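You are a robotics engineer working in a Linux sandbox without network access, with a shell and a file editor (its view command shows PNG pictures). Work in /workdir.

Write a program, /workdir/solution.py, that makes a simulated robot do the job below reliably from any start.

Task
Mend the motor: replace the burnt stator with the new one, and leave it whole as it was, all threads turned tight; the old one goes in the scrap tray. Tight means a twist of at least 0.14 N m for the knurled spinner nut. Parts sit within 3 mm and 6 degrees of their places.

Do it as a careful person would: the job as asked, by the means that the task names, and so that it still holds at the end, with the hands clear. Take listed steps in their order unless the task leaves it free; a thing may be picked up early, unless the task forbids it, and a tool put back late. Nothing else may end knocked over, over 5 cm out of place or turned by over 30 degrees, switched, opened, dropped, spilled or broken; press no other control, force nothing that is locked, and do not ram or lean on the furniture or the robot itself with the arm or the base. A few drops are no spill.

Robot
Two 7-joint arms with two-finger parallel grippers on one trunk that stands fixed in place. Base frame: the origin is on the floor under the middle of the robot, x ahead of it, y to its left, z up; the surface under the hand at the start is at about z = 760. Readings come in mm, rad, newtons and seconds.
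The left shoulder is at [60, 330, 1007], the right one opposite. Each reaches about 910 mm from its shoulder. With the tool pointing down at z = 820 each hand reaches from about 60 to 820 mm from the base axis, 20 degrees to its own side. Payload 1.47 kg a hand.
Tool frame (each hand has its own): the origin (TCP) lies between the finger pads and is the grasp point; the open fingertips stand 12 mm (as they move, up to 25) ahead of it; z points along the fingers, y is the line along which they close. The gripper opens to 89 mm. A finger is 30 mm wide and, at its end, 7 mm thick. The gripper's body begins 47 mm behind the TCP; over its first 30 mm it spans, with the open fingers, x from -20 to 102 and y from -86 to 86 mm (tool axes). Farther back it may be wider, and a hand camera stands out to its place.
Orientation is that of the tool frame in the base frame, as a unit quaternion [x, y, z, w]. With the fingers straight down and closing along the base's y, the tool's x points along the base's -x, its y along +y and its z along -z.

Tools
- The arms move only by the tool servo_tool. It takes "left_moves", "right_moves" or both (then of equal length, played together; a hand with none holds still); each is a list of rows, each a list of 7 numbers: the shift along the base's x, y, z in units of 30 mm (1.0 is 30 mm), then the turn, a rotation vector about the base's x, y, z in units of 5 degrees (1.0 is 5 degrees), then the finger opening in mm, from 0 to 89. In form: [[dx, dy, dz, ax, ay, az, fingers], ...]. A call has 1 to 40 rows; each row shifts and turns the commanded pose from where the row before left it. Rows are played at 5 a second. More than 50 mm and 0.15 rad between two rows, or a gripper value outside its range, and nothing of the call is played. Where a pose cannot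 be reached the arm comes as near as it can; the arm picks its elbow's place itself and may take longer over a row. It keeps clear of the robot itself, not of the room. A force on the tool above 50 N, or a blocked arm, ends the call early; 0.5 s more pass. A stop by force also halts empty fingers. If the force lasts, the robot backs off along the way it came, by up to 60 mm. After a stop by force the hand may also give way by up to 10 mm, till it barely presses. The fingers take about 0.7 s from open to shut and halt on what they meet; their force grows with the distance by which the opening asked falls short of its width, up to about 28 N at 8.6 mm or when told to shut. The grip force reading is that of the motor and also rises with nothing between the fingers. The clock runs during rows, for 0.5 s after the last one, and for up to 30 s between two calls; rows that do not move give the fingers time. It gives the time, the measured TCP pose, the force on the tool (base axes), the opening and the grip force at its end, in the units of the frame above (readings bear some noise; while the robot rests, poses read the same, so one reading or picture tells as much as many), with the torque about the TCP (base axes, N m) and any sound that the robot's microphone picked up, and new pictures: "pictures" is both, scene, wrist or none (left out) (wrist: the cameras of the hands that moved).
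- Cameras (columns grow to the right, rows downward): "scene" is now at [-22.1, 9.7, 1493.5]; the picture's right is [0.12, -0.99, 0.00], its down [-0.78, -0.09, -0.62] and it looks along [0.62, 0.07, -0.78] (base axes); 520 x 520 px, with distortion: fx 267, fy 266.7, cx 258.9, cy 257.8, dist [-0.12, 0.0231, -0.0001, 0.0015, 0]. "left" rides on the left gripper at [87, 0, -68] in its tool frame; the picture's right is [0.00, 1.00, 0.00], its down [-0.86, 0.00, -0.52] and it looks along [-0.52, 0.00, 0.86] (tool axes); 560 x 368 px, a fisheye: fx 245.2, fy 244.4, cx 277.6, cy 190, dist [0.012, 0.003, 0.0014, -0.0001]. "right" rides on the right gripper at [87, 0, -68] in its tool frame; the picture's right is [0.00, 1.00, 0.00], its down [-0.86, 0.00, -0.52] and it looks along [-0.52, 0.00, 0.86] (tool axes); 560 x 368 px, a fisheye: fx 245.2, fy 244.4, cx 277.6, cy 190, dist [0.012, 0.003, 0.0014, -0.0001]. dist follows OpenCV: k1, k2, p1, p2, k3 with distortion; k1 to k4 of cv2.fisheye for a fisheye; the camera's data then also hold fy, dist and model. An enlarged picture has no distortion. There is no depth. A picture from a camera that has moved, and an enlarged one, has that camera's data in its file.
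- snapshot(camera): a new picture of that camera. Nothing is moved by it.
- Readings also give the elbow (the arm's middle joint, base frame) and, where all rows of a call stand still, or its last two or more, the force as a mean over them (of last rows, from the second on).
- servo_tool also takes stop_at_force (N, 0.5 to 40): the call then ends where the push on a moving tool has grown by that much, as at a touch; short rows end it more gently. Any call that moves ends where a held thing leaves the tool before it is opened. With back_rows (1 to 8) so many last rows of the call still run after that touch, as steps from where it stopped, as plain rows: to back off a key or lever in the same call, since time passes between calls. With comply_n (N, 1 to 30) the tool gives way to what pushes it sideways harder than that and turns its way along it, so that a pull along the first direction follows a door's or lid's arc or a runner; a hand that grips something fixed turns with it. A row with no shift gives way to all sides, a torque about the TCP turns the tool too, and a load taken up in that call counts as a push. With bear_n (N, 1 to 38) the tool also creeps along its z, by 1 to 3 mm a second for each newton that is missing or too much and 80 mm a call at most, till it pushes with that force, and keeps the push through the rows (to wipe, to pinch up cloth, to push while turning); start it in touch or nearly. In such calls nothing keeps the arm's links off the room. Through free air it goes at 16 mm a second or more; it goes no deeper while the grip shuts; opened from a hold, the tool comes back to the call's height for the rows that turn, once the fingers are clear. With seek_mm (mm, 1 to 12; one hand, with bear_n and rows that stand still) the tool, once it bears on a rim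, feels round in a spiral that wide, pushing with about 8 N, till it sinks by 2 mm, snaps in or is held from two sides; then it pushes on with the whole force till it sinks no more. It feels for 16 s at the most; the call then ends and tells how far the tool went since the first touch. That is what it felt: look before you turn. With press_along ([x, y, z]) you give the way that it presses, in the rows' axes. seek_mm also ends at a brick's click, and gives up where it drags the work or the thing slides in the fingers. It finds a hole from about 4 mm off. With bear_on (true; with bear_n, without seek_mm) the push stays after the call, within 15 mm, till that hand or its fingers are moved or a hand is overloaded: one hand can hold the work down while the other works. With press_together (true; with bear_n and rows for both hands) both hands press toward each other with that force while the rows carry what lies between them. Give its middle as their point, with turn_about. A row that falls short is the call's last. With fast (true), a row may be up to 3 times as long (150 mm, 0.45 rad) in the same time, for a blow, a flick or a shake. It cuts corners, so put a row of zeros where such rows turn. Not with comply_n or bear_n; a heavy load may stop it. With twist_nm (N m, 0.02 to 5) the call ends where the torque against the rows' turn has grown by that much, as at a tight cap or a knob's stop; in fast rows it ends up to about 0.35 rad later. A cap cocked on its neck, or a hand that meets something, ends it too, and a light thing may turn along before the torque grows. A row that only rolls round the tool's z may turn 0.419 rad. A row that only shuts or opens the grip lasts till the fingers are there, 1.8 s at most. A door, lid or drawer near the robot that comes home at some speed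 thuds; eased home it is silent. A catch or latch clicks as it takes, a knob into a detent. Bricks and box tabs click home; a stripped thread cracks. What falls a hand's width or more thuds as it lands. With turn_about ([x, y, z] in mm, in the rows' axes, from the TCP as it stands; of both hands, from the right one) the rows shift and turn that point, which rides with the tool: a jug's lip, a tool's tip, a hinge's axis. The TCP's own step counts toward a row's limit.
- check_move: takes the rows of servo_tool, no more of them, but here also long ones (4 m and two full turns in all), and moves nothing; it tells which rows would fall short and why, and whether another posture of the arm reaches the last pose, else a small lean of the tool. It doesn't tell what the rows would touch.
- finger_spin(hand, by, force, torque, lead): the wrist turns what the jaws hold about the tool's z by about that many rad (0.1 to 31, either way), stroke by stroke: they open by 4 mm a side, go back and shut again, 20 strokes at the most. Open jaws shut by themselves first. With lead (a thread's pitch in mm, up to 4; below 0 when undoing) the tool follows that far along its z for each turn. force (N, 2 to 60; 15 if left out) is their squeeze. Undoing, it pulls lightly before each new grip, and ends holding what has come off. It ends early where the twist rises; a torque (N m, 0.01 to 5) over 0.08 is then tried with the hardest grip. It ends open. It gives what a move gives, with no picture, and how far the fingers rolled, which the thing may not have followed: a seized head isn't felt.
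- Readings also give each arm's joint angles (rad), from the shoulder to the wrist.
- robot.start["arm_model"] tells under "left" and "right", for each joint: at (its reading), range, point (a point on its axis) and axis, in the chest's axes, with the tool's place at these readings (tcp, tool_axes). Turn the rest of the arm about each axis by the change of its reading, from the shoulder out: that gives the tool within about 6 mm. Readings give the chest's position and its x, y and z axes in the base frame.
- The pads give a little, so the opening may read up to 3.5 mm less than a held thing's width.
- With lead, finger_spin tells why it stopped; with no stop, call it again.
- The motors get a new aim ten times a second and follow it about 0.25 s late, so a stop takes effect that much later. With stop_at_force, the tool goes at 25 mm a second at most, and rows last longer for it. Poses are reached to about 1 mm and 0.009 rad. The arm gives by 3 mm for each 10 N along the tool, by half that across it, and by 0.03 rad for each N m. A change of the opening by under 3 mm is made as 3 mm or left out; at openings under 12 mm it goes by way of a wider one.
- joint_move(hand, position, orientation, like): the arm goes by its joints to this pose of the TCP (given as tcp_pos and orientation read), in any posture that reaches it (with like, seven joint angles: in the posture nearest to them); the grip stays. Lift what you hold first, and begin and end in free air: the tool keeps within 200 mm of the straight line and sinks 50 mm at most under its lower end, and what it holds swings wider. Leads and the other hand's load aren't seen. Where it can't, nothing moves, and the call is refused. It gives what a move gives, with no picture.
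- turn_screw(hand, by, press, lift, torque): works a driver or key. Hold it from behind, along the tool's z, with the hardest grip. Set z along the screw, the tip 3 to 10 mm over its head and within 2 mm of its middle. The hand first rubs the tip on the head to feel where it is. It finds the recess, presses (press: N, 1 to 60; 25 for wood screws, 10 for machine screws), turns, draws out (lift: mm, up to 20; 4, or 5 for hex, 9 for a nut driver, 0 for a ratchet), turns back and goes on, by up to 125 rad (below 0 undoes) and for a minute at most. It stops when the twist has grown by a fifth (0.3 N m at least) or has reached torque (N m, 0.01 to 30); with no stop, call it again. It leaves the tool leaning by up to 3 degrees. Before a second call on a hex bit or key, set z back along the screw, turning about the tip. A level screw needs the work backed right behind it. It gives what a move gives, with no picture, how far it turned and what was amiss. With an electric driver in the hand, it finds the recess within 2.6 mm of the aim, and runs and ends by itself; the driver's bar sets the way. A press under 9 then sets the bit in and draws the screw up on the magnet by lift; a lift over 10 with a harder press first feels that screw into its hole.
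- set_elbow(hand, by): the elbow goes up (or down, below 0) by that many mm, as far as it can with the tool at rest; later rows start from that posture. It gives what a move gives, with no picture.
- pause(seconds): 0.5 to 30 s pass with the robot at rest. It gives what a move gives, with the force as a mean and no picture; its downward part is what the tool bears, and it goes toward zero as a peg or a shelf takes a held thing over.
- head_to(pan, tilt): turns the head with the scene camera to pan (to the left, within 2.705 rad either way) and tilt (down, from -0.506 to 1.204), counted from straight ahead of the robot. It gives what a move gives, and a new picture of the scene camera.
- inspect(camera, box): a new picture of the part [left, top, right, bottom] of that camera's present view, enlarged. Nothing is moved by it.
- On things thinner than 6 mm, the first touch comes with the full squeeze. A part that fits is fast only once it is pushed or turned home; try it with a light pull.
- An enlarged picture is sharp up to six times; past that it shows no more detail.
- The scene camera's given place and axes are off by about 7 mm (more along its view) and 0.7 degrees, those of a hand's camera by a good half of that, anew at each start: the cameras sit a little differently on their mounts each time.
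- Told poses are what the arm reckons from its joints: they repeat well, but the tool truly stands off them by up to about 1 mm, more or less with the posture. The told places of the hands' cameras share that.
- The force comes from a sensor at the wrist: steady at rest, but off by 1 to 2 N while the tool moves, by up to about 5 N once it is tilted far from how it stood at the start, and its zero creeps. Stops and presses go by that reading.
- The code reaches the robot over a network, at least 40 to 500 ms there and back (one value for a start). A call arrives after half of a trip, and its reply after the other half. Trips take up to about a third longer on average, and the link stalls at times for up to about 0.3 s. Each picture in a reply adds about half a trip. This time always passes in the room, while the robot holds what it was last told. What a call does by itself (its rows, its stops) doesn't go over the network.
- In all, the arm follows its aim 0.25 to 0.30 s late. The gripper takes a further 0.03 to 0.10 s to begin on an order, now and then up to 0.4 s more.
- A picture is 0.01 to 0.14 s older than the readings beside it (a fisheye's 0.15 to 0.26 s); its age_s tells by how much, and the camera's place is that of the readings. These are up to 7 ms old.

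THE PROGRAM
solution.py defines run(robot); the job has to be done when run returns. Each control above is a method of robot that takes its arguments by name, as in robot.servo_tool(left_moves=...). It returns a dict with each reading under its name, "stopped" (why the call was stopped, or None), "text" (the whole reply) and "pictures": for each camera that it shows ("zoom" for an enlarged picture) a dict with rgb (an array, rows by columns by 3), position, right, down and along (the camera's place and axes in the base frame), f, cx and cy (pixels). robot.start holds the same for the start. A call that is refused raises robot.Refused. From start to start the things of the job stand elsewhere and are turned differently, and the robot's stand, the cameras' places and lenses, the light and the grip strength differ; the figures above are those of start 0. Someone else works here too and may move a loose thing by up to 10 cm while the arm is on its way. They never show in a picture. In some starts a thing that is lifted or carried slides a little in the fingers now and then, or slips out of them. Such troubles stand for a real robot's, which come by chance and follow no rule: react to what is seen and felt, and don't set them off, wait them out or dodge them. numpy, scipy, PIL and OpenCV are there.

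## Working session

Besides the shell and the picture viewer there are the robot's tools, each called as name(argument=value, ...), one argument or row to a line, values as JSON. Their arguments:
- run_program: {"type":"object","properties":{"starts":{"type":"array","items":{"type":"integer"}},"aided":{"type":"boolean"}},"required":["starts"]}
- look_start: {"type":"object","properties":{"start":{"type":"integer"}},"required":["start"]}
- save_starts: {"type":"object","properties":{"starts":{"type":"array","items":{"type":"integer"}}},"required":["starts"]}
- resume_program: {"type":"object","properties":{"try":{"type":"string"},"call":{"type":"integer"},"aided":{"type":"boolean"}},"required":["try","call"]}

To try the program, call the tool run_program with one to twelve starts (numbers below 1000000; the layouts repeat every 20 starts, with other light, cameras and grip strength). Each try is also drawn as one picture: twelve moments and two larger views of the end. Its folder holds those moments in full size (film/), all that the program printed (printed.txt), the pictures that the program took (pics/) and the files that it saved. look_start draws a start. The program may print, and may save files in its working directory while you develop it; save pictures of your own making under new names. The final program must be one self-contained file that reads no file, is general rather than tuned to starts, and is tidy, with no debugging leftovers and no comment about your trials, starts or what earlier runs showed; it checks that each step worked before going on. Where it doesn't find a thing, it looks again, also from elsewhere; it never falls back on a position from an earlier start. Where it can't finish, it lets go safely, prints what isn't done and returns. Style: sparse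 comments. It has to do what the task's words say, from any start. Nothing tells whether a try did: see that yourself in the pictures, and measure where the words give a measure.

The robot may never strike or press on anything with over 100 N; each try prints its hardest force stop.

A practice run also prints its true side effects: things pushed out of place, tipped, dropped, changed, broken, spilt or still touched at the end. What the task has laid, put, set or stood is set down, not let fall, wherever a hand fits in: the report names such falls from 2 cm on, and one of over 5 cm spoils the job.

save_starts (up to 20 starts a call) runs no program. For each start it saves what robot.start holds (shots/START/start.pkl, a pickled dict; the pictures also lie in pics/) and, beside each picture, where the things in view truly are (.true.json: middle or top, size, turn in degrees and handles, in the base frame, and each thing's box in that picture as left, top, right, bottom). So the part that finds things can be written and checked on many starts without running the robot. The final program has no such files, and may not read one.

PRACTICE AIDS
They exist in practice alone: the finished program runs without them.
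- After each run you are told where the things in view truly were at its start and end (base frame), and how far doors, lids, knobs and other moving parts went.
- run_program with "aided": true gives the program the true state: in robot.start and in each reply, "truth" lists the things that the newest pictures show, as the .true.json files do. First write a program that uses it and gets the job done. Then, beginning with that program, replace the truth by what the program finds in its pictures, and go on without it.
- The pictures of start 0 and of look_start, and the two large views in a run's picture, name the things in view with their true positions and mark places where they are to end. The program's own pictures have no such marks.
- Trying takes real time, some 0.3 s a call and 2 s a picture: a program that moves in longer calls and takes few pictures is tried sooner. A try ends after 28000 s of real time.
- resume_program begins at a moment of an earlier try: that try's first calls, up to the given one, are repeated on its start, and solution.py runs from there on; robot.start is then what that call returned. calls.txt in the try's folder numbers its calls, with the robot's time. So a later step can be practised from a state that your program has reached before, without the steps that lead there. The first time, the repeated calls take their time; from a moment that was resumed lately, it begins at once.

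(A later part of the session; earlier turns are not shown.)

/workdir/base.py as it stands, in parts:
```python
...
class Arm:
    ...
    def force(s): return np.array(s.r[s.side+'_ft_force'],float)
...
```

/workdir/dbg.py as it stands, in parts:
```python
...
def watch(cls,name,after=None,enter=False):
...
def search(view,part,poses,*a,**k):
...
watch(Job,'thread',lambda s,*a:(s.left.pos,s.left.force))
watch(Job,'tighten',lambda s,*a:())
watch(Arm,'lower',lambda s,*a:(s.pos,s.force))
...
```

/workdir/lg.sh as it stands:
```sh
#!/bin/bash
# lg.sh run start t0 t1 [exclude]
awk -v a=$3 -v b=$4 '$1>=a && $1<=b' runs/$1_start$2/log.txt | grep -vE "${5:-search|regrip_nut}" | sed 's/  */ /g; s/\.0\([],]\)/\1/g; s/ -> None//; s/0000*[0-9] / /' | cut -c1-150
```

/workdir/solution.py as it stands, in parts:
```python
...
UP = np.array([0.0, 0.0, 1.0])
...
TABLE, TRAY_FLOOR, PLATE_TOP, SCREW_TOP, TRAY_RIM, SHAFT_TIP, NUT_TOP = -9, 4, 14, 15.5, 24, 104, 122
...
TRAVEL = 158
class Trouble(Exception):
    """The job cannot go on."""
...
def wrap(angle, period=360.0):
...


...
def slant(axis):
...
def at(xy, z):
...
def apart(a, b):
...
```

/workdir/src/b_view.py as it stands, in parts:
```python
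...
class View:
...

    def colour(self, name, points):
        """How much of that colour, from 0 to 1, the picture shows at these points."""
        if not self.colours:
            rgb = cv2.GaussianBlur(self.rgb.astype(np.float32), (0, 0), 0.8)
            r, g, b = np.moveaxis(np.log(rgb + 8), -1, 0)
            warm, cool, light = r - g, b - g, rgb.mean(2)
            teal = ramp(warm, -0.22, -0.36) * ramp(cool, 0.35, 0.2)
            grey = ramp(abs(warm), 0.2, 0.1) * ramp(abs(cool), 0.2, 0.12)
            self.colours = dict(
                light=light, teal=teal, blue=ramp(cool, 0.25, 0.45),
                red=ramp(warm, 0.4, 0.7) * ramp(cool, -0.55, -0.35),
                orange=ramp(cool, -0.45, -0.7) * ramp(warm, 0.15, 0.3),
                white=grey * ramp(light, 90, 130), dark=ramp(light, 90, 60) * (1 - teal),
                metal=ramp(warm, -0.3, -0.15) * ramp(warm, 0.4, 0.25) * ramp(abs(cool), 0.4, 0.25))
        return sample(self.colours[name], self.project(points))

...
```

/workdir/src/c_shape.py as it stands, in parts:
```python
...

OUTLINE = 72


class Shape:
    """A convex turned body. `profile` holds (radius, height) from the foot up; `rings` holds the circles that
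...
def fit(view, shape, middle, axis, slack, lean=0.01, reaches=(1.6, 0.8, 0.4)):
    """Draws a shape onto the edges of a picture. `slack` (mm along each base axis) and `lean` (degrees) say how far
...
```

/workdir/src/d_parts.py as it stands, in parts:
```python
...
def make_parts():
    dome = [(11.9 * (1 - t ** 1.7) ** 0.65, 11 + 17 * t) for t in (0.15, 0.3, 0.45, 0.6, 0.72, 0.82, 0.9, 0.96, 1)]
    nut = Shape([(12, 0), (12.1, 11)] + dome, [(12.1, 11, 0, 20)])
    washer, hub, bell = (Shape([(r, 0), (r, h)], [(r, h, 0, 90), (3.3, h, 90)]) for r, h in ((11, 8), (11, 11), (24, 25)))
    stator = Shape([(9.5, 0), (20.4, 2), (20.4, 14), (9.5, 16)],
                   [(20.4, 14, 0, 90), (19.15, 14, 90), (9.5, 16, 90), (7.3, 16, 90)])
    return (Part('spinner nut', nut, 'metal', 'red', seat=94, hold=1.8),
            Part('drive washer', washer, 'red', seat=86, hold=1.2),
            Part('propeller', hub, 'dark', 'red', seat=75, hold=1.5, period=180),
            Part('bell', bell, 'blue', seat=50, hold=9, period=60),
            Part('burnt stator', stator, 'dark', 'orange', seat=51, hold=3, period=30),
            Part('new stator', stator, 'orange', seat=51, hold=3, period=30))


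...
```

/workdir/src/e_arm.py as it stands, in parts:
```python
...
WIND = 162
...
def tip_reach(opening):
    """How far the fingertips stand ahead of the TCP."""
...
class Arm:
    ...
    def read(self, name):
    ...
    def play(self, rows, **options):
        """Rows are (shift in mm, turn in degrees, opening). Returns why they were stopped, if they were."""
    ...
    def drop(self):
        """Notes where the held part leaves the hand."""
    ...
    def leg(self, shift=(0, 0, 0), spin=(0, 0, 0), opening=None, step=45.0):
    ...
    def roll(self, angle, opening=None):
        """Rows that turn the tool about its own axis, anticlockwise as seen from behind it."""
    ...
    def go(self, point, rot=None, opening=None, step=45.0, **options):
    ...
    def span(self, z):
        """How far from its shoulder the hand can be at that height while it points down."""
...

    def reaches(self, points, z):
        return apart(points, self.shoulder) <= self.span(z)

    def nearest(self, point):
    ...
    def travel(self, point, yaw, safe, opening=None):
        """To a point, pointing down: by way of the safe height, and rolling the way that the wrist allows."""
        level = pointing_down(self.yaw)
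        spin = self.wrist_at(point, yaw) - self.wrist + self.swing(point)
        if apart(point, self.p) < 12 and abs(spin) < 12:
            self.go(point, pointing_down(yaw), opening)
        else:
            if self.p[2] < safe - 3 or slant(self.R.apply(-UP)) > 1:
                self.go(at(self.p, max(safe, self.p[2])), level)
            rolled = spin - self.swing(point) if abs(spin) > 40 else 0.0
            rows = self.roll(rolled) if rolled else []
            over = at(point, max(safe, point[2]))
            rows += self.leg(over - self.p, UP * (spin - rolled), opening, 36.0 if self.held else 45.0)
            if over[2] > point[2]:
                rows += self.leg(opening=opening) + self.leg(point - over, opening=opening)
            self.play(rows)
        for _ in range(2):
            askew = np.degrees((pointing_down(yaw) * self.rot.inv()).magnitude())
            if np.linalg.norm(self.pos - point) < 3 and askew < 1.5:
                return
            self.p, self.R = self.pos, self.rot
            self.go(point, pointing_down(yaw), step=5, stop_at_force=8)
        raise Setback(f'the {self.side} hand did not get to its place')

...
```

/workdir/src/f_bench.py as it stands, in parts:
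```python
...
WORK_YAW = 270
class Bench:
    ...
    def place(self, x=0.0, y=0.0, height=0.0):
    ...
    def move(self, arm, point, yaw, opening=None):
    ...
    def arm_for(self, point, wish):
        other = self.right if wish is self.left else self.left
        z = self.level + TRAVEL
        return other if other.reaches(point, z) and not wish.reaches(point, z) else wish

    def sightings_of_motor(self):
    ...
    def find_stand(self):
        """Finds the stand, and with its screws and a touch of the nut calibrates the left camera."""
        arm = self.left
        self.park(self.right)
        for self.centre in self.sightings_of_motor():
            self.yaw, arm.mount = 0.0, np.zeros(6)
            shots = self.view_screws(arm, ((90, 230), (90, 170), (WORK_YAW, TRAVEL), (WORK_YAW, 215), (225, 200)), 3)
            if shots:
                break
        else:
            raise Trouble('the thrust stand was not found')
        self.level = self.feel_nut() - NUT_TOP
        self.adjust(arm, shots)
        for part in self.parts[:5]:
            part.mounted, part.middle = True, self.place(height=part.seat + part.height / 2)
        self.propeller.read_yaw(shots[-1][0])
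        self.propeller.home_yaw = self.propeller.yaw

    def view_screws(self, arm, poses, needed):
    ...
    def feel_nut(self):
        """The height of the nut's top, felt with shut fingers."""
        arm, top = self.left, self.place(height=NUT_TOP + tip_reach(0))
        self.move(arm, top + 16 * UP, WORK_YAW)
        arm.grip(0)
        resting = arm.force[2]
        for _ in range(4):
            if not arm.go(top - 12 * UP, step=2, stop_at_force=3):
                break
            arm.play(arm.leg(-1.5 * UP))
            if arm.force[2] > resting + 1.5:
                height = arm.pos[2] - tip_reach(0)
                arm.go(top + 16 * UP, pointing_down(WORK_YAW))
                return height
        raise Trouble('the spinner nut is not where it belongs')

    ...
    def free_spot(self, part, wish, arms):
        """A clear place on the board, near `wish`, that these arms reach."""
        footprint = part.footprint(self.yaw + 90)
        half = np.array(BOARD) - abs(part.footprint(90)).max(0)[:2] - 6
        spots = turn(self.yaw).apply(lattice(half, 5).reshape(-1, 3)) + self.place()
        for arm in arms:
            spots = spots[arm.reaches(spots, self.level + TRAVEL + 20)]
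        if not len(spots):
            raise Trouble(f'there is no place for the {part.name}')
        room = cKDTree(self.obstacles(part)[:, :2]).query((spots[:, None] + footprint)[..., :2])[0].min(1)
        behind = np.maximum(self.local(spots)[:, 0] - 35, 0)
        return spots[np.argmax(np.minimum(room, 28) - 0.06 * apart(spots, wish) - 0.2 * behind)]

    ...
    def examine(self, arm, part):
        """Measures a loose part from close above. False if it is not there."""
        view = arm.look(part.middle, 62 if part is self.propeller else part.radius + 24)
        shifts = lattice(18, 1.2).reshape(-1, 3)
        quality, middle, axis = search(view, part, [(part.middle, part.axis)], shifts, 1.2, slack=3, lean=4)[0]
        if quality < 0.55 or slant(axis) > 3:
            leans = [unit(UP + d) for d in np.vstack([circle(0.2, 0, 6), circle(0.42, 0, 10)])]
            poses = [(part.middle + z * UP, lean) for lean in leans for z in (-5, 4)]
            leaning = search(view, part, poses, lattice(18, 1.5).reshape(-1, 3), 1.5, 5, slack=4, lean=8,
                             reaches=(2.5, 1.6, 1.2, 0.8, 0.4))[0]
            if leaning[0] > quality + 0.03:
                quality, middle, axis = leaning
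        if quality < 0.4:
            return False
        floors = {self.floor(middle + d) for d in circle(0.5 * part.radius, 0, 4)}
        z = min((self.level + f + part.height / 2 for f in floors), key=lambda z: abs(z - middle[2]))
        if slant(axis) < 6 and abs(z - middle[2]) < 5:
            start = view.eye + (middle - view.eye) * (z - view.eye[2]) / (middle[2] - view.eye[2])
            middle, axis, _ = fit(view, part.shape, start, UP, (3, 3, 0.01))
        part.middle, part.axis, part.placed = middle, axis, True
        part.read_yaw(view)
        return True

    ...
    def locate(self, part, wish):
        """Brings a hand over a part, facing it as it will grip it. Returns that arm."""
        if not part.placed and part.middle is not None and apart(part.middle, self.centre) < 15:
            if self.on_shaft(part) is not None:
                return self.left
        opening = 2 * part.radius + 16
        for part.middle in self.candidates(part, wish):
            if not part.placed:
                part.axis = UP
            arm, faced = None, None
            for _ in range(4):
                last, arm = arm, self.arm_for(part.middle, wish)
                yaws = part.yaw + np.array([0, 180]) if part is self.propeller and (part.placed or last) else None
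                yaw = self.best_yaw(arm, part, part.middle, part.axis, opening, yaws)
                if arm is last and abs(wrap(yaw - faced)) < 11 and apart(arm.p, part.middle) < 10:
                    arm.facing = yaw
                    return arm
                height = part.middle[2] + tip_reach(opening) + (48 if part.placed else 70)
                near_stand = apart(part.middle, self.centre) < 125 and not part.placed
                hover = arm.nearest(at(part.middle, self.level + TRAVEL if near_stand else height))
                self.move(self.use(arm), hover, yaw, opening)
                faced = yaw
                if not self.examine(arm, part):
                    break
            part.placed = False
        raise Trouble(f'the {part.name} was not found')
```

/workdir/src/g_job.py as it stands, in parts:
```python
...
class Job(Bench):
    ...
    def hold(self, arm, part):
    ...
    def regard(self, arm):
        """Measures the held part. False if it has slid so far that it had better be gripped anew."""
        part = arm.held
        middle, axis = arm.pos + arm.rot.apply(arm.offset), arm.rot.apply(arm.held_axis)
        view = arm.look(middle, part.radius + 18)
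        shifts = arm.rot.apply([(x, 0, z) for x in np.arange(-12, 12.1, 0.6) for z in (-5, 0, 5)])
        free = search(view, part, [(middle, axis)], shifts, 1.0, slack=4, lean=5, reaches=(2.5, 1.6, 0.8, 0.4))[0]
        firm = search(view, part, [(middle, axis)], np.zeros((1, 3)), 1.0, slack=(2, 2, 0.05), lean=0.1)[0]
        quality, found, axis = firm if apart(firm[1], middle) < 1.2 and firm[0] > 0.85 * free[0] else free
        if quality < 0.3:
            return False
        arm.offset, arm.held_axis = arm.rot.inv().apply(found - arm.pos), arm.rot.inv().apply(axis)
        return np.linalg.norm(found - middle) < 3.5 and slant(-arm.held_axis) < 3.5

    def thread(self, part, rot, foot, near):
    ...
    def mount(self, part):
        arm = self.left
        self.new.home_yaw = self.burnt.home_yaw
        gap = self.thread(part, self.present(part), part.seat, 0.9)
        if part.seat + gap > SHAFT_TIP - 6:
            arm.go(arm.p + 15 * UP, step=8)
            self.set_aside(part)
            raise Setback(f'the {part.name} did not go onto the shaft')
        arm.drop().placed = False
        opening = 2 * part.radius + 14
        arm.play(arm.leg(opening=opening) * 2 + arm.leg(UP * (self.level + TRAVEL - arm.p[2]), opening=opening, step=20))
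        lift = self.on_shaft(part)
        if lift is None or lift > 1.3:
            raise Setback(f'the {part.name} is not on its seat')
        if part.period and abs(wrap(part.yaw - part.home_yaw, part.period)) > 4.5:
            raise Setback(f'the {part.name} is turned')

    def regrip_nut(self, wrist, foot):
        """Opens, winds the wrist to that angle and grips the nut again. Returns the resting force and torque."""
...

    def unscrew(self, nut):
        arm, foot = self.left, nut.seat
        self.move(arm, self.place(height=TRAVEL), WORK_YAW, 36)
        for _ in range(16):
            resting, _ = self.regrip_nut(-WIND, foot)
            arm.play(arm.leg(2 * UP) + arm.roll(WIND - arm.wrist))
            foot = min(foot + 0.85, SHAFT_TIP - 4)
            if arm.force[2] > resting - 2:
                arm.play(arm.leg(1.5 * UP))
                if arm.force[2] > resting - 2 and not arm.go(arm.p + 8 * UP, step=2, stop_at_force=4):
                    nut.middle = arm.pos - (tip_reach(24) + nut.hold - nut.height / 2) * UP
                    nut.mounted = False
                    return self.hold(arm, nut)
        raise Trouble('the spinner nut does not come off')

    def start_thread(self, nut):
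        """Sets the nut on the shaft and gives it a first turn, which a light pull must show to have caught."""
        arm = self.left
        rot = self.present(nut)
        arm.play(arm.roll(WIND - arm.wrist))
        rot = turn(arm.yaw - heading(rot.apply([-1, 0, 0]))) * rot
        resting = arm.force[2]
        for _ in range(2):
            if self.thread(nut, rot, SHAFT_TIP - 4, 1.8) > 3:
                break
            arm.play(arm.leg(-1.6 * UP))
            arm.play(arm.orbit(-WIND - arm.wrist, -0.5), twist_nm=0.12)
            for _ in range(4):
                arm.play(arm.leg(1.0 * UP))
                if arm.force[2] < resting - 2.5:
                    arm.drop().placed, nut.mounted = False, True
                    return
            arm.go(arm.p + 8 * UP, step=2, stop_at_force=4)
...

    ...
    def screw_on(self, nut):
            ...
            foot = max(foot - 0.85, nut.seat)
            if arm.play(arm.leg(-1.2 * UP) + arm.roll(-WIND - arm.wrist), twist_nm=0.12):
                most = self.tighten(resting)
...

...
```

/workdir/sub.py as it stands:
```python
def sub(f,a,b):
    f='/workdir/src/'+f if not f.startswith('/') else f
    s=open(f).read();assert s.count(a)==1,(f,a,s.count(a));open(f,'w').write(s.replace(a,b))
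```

View /workdir/tmp/m.png

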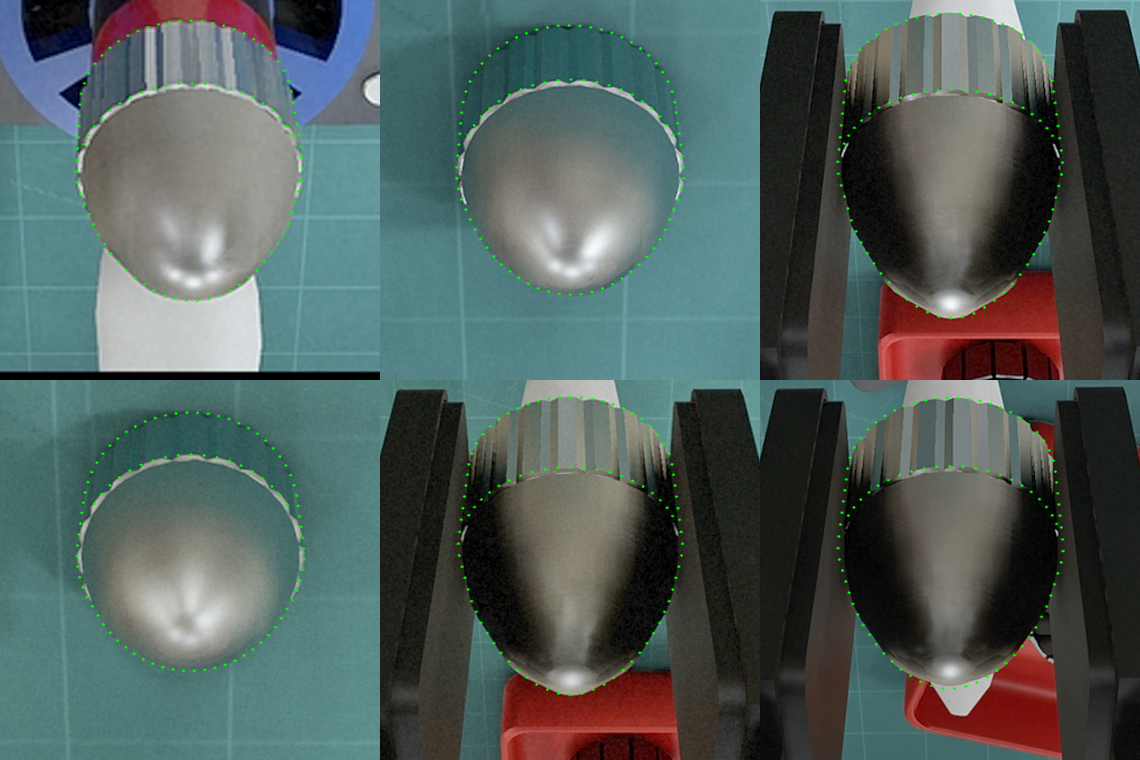

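```bash
cd /workdir && python - <<'E'
from sub import sub
sub('d_parts.py','''    dome = [(11.9 * (1 - t ** 1.7) ** 0.65, 11 + 17 * t) for t in (0.15, 0.3, 0.45, 0.6, 0.72, 0.82, 0.9, 0.96, 1)]
    nut = Shape([(12, 0), (12.1, 11)] + dome, [(12.1, 11, 0, 20)])''','''    dome = [(11.66 * (1 - t ** 1.64) ** 0.67, 11.2 + 16.8 * t) for t in (0.15, 0.3, 0.45, 0.6, 0.72, 0.82, 0.9, 0.96, 1)]
    nut = Shape([(12, 0), (12, 11.2)] + dome, [(11.9, 11.2, 0, 20)])''')
sub('b_view.py','''    def colour(self''','''    def along_ray(self, point, z):
        """The point at height z that is seen where `point` is."""
        return self.eye + (point - self.eye) * (z - self.eye[2]) / (point[2] - self.eye[2])

    def colour(self''')
sub('e_arm.py','''    def reaches(self, points, z):
        return apart(points, self.shoulder) <= self.span(z)
''','''    def spare(self, points, z):
        return self.span(z) - apart(points, self.shoulder)
''')
sub('e_arm.py','self.go(at(self.p, max(safe, self.p[2])), level)','self.go(self.nearest(at(self.p, max(safe, self.p[2]))), level)')
sub('e_arm.py','over = at(point, max(safe, point[2]))','over = self.nearest(at(point, max(safe, point[2])))')
sub('f_bench.py','''        other = self.right if wish is self.left else self.left
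        z = self.level + TRAVEL
        return other if other.reaches(point, z) and not wish.reaches(point, z) else wish
''','''        z = self.level + TRAVEL
        return wish if wish.spare(point, z) > 0 else max(self.left, self.right, key=lambda arm: arm.spare(point, z))
''')
sub('f_bench.py','spots[arm.reaches(spots, self.level + TRAVEL + 20)]','spots[arm.spare(spots, self.level + TRAVEL + 20) > 0]')
sub('f_bench.py','''        self.propeller.home_yaw = self.propeller.yaw
''','')
sub('f_bench.py','if leaning[0] > quality + 0.03:','if leaning[0] > quality + (0.12 if slant(axis) < 4 else 0.03):')
sub('f_bench.py','''            start = view.eye + (middle - view.eye) * (z - view.eye[2]) / (middle[2] - view.eye[2])
            middle, axis, _ = fit(view, part.shape, start, UP, (3, 3, 0.01))''','''            middle, axis, _ = fit(view, part.shape, view.along_ray(middle, z), UP, (3, 3, 0.01))''')
sub('f_bench.py','''                if arm is last and abs(wrap(yaw - faced)) < 11 and apart(arm.p, part.middle) < 10:
                    arm.facing = yaw
                    return arm
                height = part.middle[2] + tip_reach(opening) + (48 if part.placed else 70)
                near_stand = apart(part.middle, self.centre) < 125 and not part.placed
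                hover = arm.nearest(at(part.middle, self.level + TRAVEL if near_stand else height))
''','''                height = part.middle[2] + tip_reach(opening) + (48 if part.placed else 70)
                near_stand = apart(part.middle, self.centre) < 125 and not part.placed
                hover = arm.nearest(at(part.middle, self.level + TRAVEL if near_stand else height))
                if arm is last and abs(wrap(yaw - faced)) < 11 and apart(arm.p, hover) < 10:
                    arm.facing = yaw
                    return arm
''')
sub('g_job.py','''        free = search(view, part, [(middle, axis)], shifts, 1.0, slack=4, lean=5, reaches=(2.5, 1.6, 0.8, 0.4))[0]
        firm = search(view, part, [(middle, axis)], np.zeros((1, 3)), 1.0, slack=(2, 2, 0.05), lean=0.1)[0]
        quality, found, axis = firm if apart(firm[1], middle) < 1.2 and firm[0] > 0.85 * free[0] else free
        if quality < 0.3:
            return False
        arm.offset, arm.held_axis = arm.rot.inv().apply(found - arm.pos), arm.rot.inv().apply(axis)
        return np.linalg.norm(found - middle) < 3.5 and slant(-arm.held_axis) < 3.5
''','''        quality, found, leaning = search(view, part, [(middle, axis)], shifts, 1.0, slack=4, lean=5, reaches=WIDE)[0]
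        if quality < 0.3:
            return False
        steady = abs(found[2] - middle[2]) < 3 and slant(leaning) < 3.5
        if steady:
            found, leaning = view.along_ray(found, middle[2]), UP
        arm.offset, arm.held_axis = arm.rot.inv().apply(found - arm.pos), arm.rot.inv().apply(leaning)
        return steady and abs(arm.offset[0]) < 2.5
''')
sub('c_shape.py','OUTLINE = 72\n','OUTLINE = 72\nWIDE = (2.5, 1.6, 1.2, 0.8, 0.4)\n')
sub('f_bench.py','''slack=4, lean=8,
                             reaches=(2.5, 1.6, 1.2, 0.8, 0.4))[0]''','''slack=4, lean=8, reaches=WIDE)[0]''')
sub('g_job.py','part.period)) > 4.5','part.period)) > 4')
s=open('src/g_job.py').read()
a=s.index('    def unscrew');b=s.index('    def start_thread')
s=s[:a]+'''    def stroke(self, wrist, rise, **options):
        """Turns the gripped nut till the wrist is at that angle. The hand is drawn round the shaft, which shows its place."""
        arm, rows = self.left, self.left.leg(rise * UP)
        places = [arm.pos]
        for _ in range(2):
            if arm.play(rows + arm.roll(120 * np.sign(wrist)), **options):
                return False
            rows, places = [], places + [arm.pos]
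        self.centre = np.mean(places, 0)[:2]
        return not arm.play(arm.roll(wrist - arm.wrist), **options)

    def lifts_free(self, resting):
        """Whether the gripped nut follows a light pull."""
        arm, start = self.left, self.left.pos[2]
        for _ in range(12):
            if arm.force[2] < resting - 3 or arm.pos[2] > start + 5:
                break
            arm.play(arm.leg(1.2 * UP))
        return arm.force[2] >= resting - 3

    def unscrew(self, nut):
        arm, foot = self.left, nut.seat
        self.move(arm, self.place(height=TRAVEL), WORK_YAW, 36)
        for count in range(16):
            resting, _ = self.regrip_nut(-WIND, foot)
            self.stroke(WIND, 2 if count else -1)
            foot = min(foot + 0.88, SHAFT_TIP - 4)
            if count and self.lifts_free(resting):
                nut.middle, nut.mounted = arm.pos - (tip_reach(24) + nut.hold - nut.height / 2) * UP, False
                self.hold(arm, nut)
                return arm.go(arm.p + 8 * UP, step=4)
        raise Trouble('the spinner nut does not come off')

'''+s[b:]
open('src/g_job.py','w').write(s)
sub('g_job.py','''            for _ in range(4):
                arm.play(arm.leg(1.0 * UP))
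                if arm.force[2] < resting - 2.5:
                    arm.drop().placed, nut.mounted = False, True
                    return
            arm.go(arm.p + 8 * UP, step=2, stop_at_force=4)
''','''            if not self.lifts_free(resting):
                arm.drop().placed, nut.mounted = False, True
                return
            arm.go(arm.p + 6 * UP, step=3)
''')
sub('g_job.py','if arm.play(arm.leg(-1.2 * UP) + arm.roll(-WIND - arm.wrist), twist_nm=0.12):','if not self.stroke(-WIND, -1.4, twist_nm=0.12):')
sub('/workdir/dbg.py',"watch(Job,'tighten'","watch(Job,'stroke',lambda s,*a:(np.round(s.centre,1),s.left.force))\nwatch(Job,'tighten'")
E
cat src/*.py dbg.py > solution.py; python -c "import solution"
```

```text
(no output)
```

run_program(
  starts=[13,15,2,17,10,19],
  aided=true,
)

```text
start 13: the program ran to its end; ended at 536 s after 324 calls; force stops 0; side effects: none; picture: runs/018_start13/film.png
truly, at the start (base frame, mm): new stator middle [705.0, -85.0, 777.0], turned 10.0 degrees; motor bell middle [657.0, 46.0, 831.0], turned -90.0 degrees; long carbon propeller middle [657.0, 46.0, 849.0], turned -90.0 degrees; red drive washer middle [657.0, 46.0, 859.0], turned -90.0 degrees; knurled spinner nut middle [657.0, 46.0, 877.0], turned -90.0 degrees; scrap tray top [677.0, -216.0, 773.0], turned -90.0 degrees; thrust stand middle [657.0, 46.0, 821.0], turned -90.0 degrees; teal kit board middle [657.0, 46.0, 764.0], turned -90.0 degrees
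truly, at the end (base frame, mm): motor bell middle [657.0, 47.0, 831.0], turned -91.0 degrees; long carbon propeller middle [657.0, 47.0, 849.0], turned -91.0 degrees; red drive washer middle [657.0, 47.0, 859.0], turned -90.0 degrees; knurled spinner nut middle [657.0, 46.0, 877.0], turned -17.0 degrees; burnt stator middle [677.0, -215.0, 781.0], turned -10.0 degrees; scrap tray top [677.0, -216.0, 773.0], turned -90.0 degrees; memory card middle [561.0, 504.0, 765.0], turned -3.0 degrees; memory card middle [588.0, 504.0, 765.0], turned 0.0 degrees; memory card middle [615.0, 504.0, 765.0], turned 3.0 degrees
truly, parts that move: yaw stick turns from 0 (shut) to 25 (open) degrees: -0 at the start, -0 to -0 on the way, -0 at the end; throttle stick turns from 0 (shut) to 25 (open) degrees: -0 at the start, -0 to -0 on the way, -0 at the end; TEST button slides from 0 (shut) to 2 (open) mm: -0 at the start, -0 to -0 on the way, -0 at the end
The motor is mended

start 15: the program ran to its end; ended at 610 s after 318 calls; force stops 0; side effects: none; picture: runs/018_start15/film.png
truly, at the start (base frame, mm): new stator middle [703.0, 40.0, 777.0], turned -176.0 degrees; motor bell middle [607.0, 46.0, 831.0], turned -90.0 degrees; long carbon propeller middle [607.0, 46.0, 849.0], turned -90.0 degrees; knurled spinner nut middle [607.0, 46.0, 877.0], turned -90.0 degrees; scrap tray top [573.0, -114.0, 773.0], turned -51.0 degrees; scrap tray middle [573.0, -114.0, 781.0], turned -51.0 degrees; thrust stand middle [607.0, 46.0, 821.0], turned -90.0 degrees; teal kit board middle [607.0, 46.0, 764.0], turned -90.0 degrees
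truly, at the end (base frame, mm): new stator middle [607.0, 47.0, 828.0], turned 61.0 degrees; motor bell middle [607.0, 47.0, 831.0], turned -90.0 degrees; long carbon propeller middle [607.0, 47.0, 849.0], turned -90.0 degrees; red drive washer middle [606.0, 47.0, 859.0], turned -89.0 degrees; knurled spinner nut middle [606.0, 47.0, 877.0], turned -31.0 degrees; burnt stator middle [572.0, -114.0, 781.0], turned -140.0 degrees; scrap tray top [573.0, -113.0, 773.0], turned -51.0 degrees; memory card middle [511.0, 504.0, 765.0], turned -3.0 degrees; memory card middle [538.0, 504.0, 765.0], turned 0.0 degrees; memory card middle [565.0, 504.0, 765.0], turned 3.0 degrees; usb stick middle [632.0, 504.0, 768.0], turned 6.0 degrees; parts tray middle [632.0, 577.0, 777.0], turned 0.0 degrees
truly, parts that move: yaw stick turns from 0 (shut) to 25 (open) degrees: -0 at the start, -0 to -0 on the way, -0 at the end; throttle stick turns from 0 (shut) to 25 (open) degrees: -0 at the start, -0 to -0 on the way, -0 at the end
The motor is mended

start 2: the program ran to its end; ended at 508 s after 311 calls; force stops 0; side effects: none; picture: runs/018_start2/film.png
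truly, at the start (base frame, mm): new stator middle [562.0, 200.0, 777.0], turned 101.0 degrees; motor bell middle [657.0, 246.0, 831.0], turned -90.0 degrees; long carbon propeller middle [657.0, 246.0, 849.0], turned -90.0 degrees; red drive washer middle [657.0, 246.0, 859.0], turned -90.0 degrees; knurled spinner nut middle [657.0, 246.0, 877.0], turned -90.0 degrees; scrap tray top [677.0, -16.0, 773.0], turned -90.0 degrees; thrust stand middle [657.0, 246.0, 821.0], turned -90.0 degrees; teal kit board middle [657.0, 246.0, 764.0], turned -90.0 degrees
truly, at the end (base frame, mm): new stator middle [657.0, 246.0, 828.0], turned 29.0 degrees; motor bell middle [657.0, 247.0, 831.0], turned -91.0 degrees; long carbon propeller middle [657.0, 246.0, 849.0], turned -90.0 degrees; red drive washer middle [657.0, 247.0, 859.0], turned -90.0 degrees; knurled spinner nut middle [657.0, 246.0, 877.0], turned -52.0 degrees; burnt stator middle [673.0, -19.0, 781.0], turned 179.0 degrees; scrap tray top [677.0, -16.0, 773.0], turned -90.0 degrees
truly, parts that move: yaw stick turns from 0 (shut) to 25 (open) degrees: -0 at the start, -0 to -0 on the way, -0 at the end; throttle stick turns from 0 (shut) to 25 (open) degrees: -0 at the start, -0 to -0 on the way, -0 at the end; TEST button slides from 0 (shut) to 2 (open) mm: -0 at the start, -0 to -0 on the way, -0 at the end
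The motor is mended

start 17: the program ran to its end; ended at 498 s after 325 calls; force stops 0; side effects: none; picture: runs/018_start17/film.png
truly, at the start (base frame, mm): new stator middle [448.0, -36.0, 774.0], turned -108.0 degrees; motor bell middle [557.0, 146.0, 831.0], turned -90.0 degrees; long carbon propeller middle [557.0, 146.0, 849.0], turned -90.0 degrees; red drive washer middle [557.0, 146.0, 859.0], turned -90.0 degrees; knurled spinner nut middle [557.0, 146.0, 877.0], turned -90.0 degrees; scrap tray top [596.0, -5.0, 773.0], turned -109.0 degrees; thrust stand middle [557.0, 146.0, 821.0], turned -90.0 degrees; teal kit board middle [557.0, 146.0, 764.0], turned -90.0 degrees; scrap tray middle [596.0, -5.0, 781.0], turned -109.0 degrees; lid middle [734.0, -105.0, 866.0], turned -90.0 degrees
truly, at the end (base frame, mm): new stator middle [556.0, 147.0, 828.0], turned -119.0 degrees; motor bell middle [556.0, 147.0, 831.0], turned -92.0 degrees; long carbon propeller middle [556.0, 147.0, 849.0], turned -92.0 degrees; red drive washer middle [556.0, 147.0, 859.0], turned -73.0 degrees; knurled spinner nut middle [556.0, 147.0, 877.0], turned -39.0 degrees; burnt stator middle [594.0, -5.0, 781.0], turned -49.0 degrees; scrap tray top [596.0, -5.0, 773.0], turned -109.0 degrees; memory card middle [461.0, 604.0, 765.0], turned -3.0 degrees; memory card middle [488.0, 604.0, 765.0], turned 0.0 degrees; memory card middle [515.0, 604.0, 765.0], turned 3.0 degrees; usb stick middle [582.0, 604.0, 768.0], turned 6.0 degrees
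truly, parts that move: yaw stick turns from 0 (shut) to 25 (open) degrees: -0 at the start, -0 to -0 on the way, -0 at the end; rear left drone arm turns from 0 (shut) to 52 (open) degrees: 52 at the start, 52 to 52 on the way, 52 at the end; throttle stick turns from 0 (shut) to 25 (open) degrees: -0 at the start, -0 to -0 on the way, -0 at the end
270 Again: the new stator is turned
The motor is mended

start 10: the program ran to its end; ended at 575 s after 319 calls; force stops 0; side effects: none; picture: runs/018_start10/film.png
truly, at the start (base frame, mm): new stator middle [364.0, 63.0, 777.0], turned 99.0 degrees; motor bell middle [457.0, 196.0, 831.0], turned -90.0 degrees; long carbon propeller middle [457.0, 196.0, 849.0], turned -90.0 degrees; red drive washer middle [457.0, 196.0, 859.0], turned -90.0 degrees; knurled spinner nut middle [457.0, 196.0, 877.0], turned -90.0 degrees; burnt stator middle [457.0, 196.0, 828.0], turned -90.0 degrees; scrap tray top [457.0, 37.0, 773.0], turned -11.0 degrees; lid middle [634.0, -55.0, 866.0], turned -90.0 degrees; scrap tray middle [457.0, 37.0, 781.0], turned -11.0 degrees; propeller tub middle [634.0, -55.0, 814.0], turned -90.0 degrees; thrust stand middle [457.0, 196.0, 821.0], turned -90.0 degrees; remote's PHOTO button middle [650.0, 421.0, 793.0], slid to -0.0 (shut 0.0, open 2.0); remote's COMPASS button middle [647.0, 449.0, 793.0], slid to -0.0 (shut 0.0, open 2.0); teal kit board middle [457.0, 196.0, 764.0], turned -90.0 degrees; remote's LEVEL button middle [643.0, 477.0, 793.0], slid to -0.0 (shut 0.0, open 2.0); remote's MOTORS button middle [640.0, 505.0, 793.0], slid to -0.0 (shut 0.0, open 2.0)
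truly, at the end (base frame, mm): new stator middle [457.0, 196.0, 828.0], turned 176.0 degrees; motor bell middle [457.0, 195.0, 831.0], turned -90.0 degrees; long carbon propeller middle [457.0, 196.0, 849.0], turned -90.0 degrees; red drive washer middle [457.0, 196.0, 859.0], turned -104.0 degrees; knurled spinner nut middle [457.0, 196.0, 877.0], turned 1.0 degrees; burnt stator middle [457.0, 36.0, 781.0], turned -100.0 degrees; scrap tray top [457.0, 37.0, 773.0], turned -11.0 degrees; memory card middle [361.0, 654.0, 765.0], turned -3.0 degrees; memory card middle [388.0, 654.0, 765.0], turned 0.0 degrees; memory card middle [415.0, 654.0, 765.0], turned 3.0 degrees; usb stick middle [482.0, 654.0, 768.0], turned 6.0 degrees; thrust stand middle [457.0, 196.0, 821.0], turned -90.0 degrees; teal kit board middle [457.0, 196.0, 764.0], turned -90.0 degrees; remote's LEVEL button middle [643.0, 477.0, 793.0], slid to -0.0 (shut 0.0, open 2.0); remote's MOTORS button middle [640.0, 505.0, 793.0], slid to -0.0 (shut 0.0, open 2.0); remote's COMPASS button middle [647.0, 449.0, 793.0], slid to -0.0 (shut 0.0, open 2.0)
truly, parts that move: remote's PHOTO button slides from 0 (shut) to 2 (open) mm: -0 at the start, -0 to -0 on the way, -0 at the end; remote's COMPASS button slides from 0 (shut) to 2 (open) mm: -0 at the start, -0 to -0 on the way, -0 at the end; remote's LEVEL button slides from 0 (shut) to 2 (open) mm: -0 at the start, -0 to -0 on the way, -0 at the end; remote's MOTORS button slides from 0 (shut) to 2 (open) mm: -0 at the start, -0 to -0 on the way, -0 at the end; yaw stick turns from 0 (shut) to 25 (open) degrees: -0 at the start, -0 to -0 on the way, -0 at the end; remote's POWER button slides from 0 (shut) to 2 (open) mm: -0 at the start, -0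 to -0 on the way, -0 at the end; camera tilt slider slides from 0 (shut) to 32 (open) mm: 0 at the start, 0 to 0 on the way, 0 at the end; throttle stick turns from 0 (shut) to 25 (open) degrees: -0 at the start, -0 to -0 on the way, -0 at the end
182 Again: the propeller slipped out of the fingers
198 Again: the propeller slipped out of the fingers
214 Again: the propeller was missed
The motor is mended

start 19: the program ran to its end; ended at 561 s after 329 calls; force stops 0; side effects: none; picture: runs/018_start19/film.png
truly, at the start (base frame, mm): new stator middle [667.0, 88.0, 777.0], turned -34.0 degrees; motor bell middle [657.0, 196.0, 831.0], turned -90.0 degrees; long carbon propeller middle [657.0, 196.0, 849.0], turned -90.0 degrees; knurled spinner nut middle [657.0, 196.0, 877.0], turned -90.0 degrees; scrap tray top [677.0, -66.0, 773.0], turned -90.0 degrees
truly, at the end (base frame, mm): new stator middle [657.0, 196.0, 828.0], turned -60.0 degrees; motor bell middle [657.0, 197.0, 831.0], turned -91.0 degrees; long carbon propeller middle [657.0, 196.0, 849.0], turned -90.0 degrees; red drive washer middle [657.0, 196.0, 859.0], turned -90.0 degrees; knurled spinner nut middle [657.0, 196.0, 877.0], turned -20.0 degrees; burnt stator middle [679.0, -66.0, 781.0], turned 0.0 degrees; scrap tray top [677.0, -66.0, 773.0], turned -90.0 degrees; memory card middle [561.0, 654.0, 765.0], turned -3.0 degrees
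truly, parts that move: throttle stick turns from 0 (shut) to 25 (open) degrees: -0 at the start, -0 to -0 on the way, -0 at the end; TEST button slides from 0 (shut) to 2 (open) mm: -0 at the start, -0 to -0 on the way, -0 at the end; remote's PHOTO button slides from 0 (shut) to 2 (open) mm: -0 at the start, -0 to -0 on the way, -0 at the end; remote's COMPASS button slides from 0 (shut) to 2 (open) mm: -0 at the start, -0 to -0 on the way, -0 at the end; remote's LEVEL button slides from 0 (shut) to 2 (open) mm: -0 at the start, -0 to -0 on the way, -0 at the end; remote's MOTORS button slides from 0 (shut) to 2 (open) mm: -0 at the start, -0 to -0 on the way, -0 at the end
366 Again: the propeller was missed
The motor is mended
```

```bash
cd /workdir; ./lg.sh 018 10 165 250 "regrip_nut|search shaft"| cut -c1-135; echo; ./lg.sh 018 19 352 385 | cut -c1-135; echo; for s in 2 10 13 15 17 19; do echo $s wig $(grep -c wiggle runs/018_start$s/log.txt) $(grep -E "regard|tighten" runs/018_start$s/log.txt | sed -E 's/.*regard L -> //; s/ w .*//; s/.*tighten//; s/tilt //' | tr -d '\n' | sed 's/  */ /g'); done; ./lg.sh 018 17 245 275 | grep -E "exam|regard|on_sh|grasp" | cut -c1-135;  ./lg.sh 018 10 280 350 | grep -E "(exam|regard|on_sh|grasp).*(new|burnt|w 4[01])" | cut -c1-135
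```

```text
 166.2 #87 > set_aside propeller
 171.9 #91 search propeller 1 q 0.44 [457.1 194.3 849.4] d [ 0. -0. -0.] tilt 0.0
 171.9 #91 on_shaft propeller -> -0.05 [457.1 194.3] yaw 90.2 T ([457, 196, 849], -90, 0)
 176.9 #93 lower -> -0.30 [456.4 193.7 870.1] [-0.3 0.1 0.1]
 180.8 #95 !! STOP stopped in row 8 (left hand): the held thing left the tool; the commanded pose is now the measured one
 182.2 #96 !! AGAIN the propeller slipped out of the fingers
 182.2 #96 > set_aside propeller
 184.7 #99 search propeller 1 q 0.45 [457. 194.3 849.6] d [-0. -0. 0.1] tilt 0.0
 184.7 #99 on_shaft propeller -> 0.08 [457. 194.3] yaw 90.4 T ([457, 195, 849], -90, 0)
 189.0 #101 lower -> -0.20 [456.5 194.3 870.2] [-0.4 0.4 0. ]
 193.0 #103 grasp L propeller w 22.0 yaw -90 off [-0.1 0. 21.2]
 193.0 #103 > put L [492.3 404.2 769. ]
 196.7 #105 !! STOP stopped in row 9 (left hand): the held thing left the tool; the commanded pose is now the measured one
 196.7 #105 !! SOUND ['heard: thud']
 198.2 #106 !! AGAIN the propeller slipped out of the fingers
 198.2 #106 > set_aside propeller
 200.8 #109 search propeller 42 q 0.52 [492.5 413.8 774.6] d tilt 0.0
 200.8 #109 spot propeller -> [492.5 413.8 774.6] T ([493, 414, 774], -96, 0)
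 205.3 #112 search propeller 1 q 0.79 [492.6 412.6 773.2] d [ 0.2 -1.2 -1.3] tilt 0.6
 205.3 #112 examine L propeller -> True [492.6 413.3 774.5] yaw 83.9 tilt 0.0 T ([493, 414, 774], -96, 0)
 209.8 #114 lower -> -0.00 [492.9 413.4 795.4] [-0.3 0.4 0. ]
 214.2 #117 !! AGAIN the propeller was missed
 214.2 #117 > set_aside propeller
 217.0 #120 search propeller 42 q 0.56 [446.5 418.8 774. ] d tilt 0.0
 217.0 #120 spot propeller -> [446.5 418.8 774. ] T ([447, 420, 774], -96, 0)
 222.1 #123 search propeller 1 q 0.73 [446.3 418.2 772.9] d [-0.1 -0.6 -1. ] tilt 0.6
 222.1 #123 examine L propeller -> True [446.7 418.8 774.5] yaw 83.9 tilt 0.0 T ([447, 420, 774], -96, 0)
 227.8 #127 search propeller 1 q 0.75 [446.7 418. 773.1] d [ 0. -0.9 -1.4] tilt 0.6
 227.8 #127 examine L propeller -> True [446.8 418.8 774.5] yaw 83.9 tilt 0.0 T ([447, 420, 774], -96, 0)
 232.1 #129 lower -> -0.70 [447. 419. 794.7] [-0.2 0.2 -0.2]
 234.8 #131 grasp L propeller w 22.0 yaw -96 off [-0.3 -0. 20.4]
 234.8 #131 > put L [492.3 404.2 769. ]
 241.7 #134 lower -> 0.30 [492.9 404.1 795.2] [-0.1 0.2 0.4]
 243.6 #135 > set_aside bell
 248.4 #139 search bell 1 q 0.63 [456.9 194.5 831.8] d [-0.1 -0. 0.3] tilt 0.0
 248.4 #139 on_shaft bell -> 0.34 [457. 194.5] yaw -29.9 T ([457, 196, 831], -90, 0)

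 353.6 #203 on_shaft bell -> -0.83 [656.9 195.7] yaw 28.6 T ([657, 197, 831], -91, 0)
 353.6 #203 > mount propeller
 357.9 #206 examine L propeller -> True [691. 406.1 774.3] yaw 90.3 tilt 0.0 T ([691, 406, 774], -90, 0)
 362.0 #208 lower -> 0.10 [690.8 406.4 795.3] [-0.1 -0.2 0.2]
 365.9 #211 !! AGAIN the propeller was missed
 365.9 #211 > mount propeller
 368.5 #214 spot propeller -> [637.1 412.4 774. ] T ([637, 412, 774], -90, 0)
 373.1 #217 examine L propeller -> True [637.2 412.7 774.3] yaw 90.7 tilt 0.0 T ([637, 412, 774], -90, 0)
 378.2 #221 examine L propeller -> True [637.5 412.2 774.3] yaw 90.7 tilt 0.0 T ([637, 412, 774], -90, 0)
 383.6 #224 lower -> 0.50 [637.1 412.2 795.7] [ 0. -0.3 -0.1]

2 wig 3 True [-0.8 1. 18.3] 0.1True [-0.5 0.7 19.1] 0.3True [-0.6 0.9 20.5] 0.3True [-0.6 0.6 22. ] 0.2True [-0.3 0.8 12.4] 0.4 -> 0.34
10 wig 2 True [-0.1 -0.4 19. ] 0.5True [ 0.1 -0.8 19.4] 0.3True [-0.1 -0.7 20.9] 0.6True [-0.3 -0.6 21.9] 0.2True [-0.2 -0.2 13.3] 0.4 -> 0.36
13 wig 3 True [-0.4 -0.4 18.7] 0.2True [-1.2 -0.5 20. ] 0.3True [-0.5 -0.1 21.4] 0.1True [-0.9 -0.5 22.2] 0.3True [-0.6 -0.2 13.1] 0.1 -> 0.35
15 wig 5 True [-0.3 -0.5 17.7] 0.4True [-0.3 -0.6 19.3] 0.2True [ 0.1 -0.4 20.8] 0.4True [ 0.8 -0.2 21.4] 0.3False [-1.7 -0.5 13.5] 4.1True [ 0.1 -0.6 12.1] 0.2 -> 0.27
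17 wig 10 True [-0.5 -0.5 18.8] 0.3True [ 0.8 -0.7 19. ] 0.2True [ 1.2 -0.6 19.5] 0.3True [-0.9 -0.5 21.3] 0.3True [-1. -0.7 21.7] 0.3True [-0.9 -0.8 11.8] 0.2 -> 0.34
19 wig 5 True [ 1.2 0.2 18.9] 0.2True [-1.3 0.2 19.5] 0.3True [ 0.4 0.4 20.5] 0.3True [-0.1 -0.1 21.1] 0.3True [-0.7 0.2 11.7] 0.3 -> 0.27
 270.1 #173 on_shaft new -> -0.96 [556.4 147.6] yaw -14.4 T ([556, 147, 828], -105, 0)
 272.4 #176 on_shaft new -> -0.96 [556.4 147.6] yaw -14.5 T ([556, 147, 828], -105, 0)
 289.2 #158 grasp L burnt w 40.7 yaw -90 off [ 0.1 -0. 18.5]
 307.8 #171 examine L burnt -> True [456.6 34.6 781. ] yaw -10.4 tilt 0.0 T ([457, 36, 781], -100, 0)
 314.1 #175 examine L new -> True [363.5 61.7 777. ] yaw 9.1 tilt 0.0 T ([364, 63, 777], 99, 0)
 322.1 #179 grasp L new w 40.7 yaw -170 off [-0.1 0. 19.4]
 327.6 #183 regard L -> True [-0.1 -0.4 19. ] tilt 0.5 w 40.7 pos [456.8 194.2 927.2] T ([457, 195, 908], 176, 0)
 338.4 #189 on_shaft new -> -0.01 [457. 194.2] yaw -3.8 T ([457, 196, 828], 176, 0)
```

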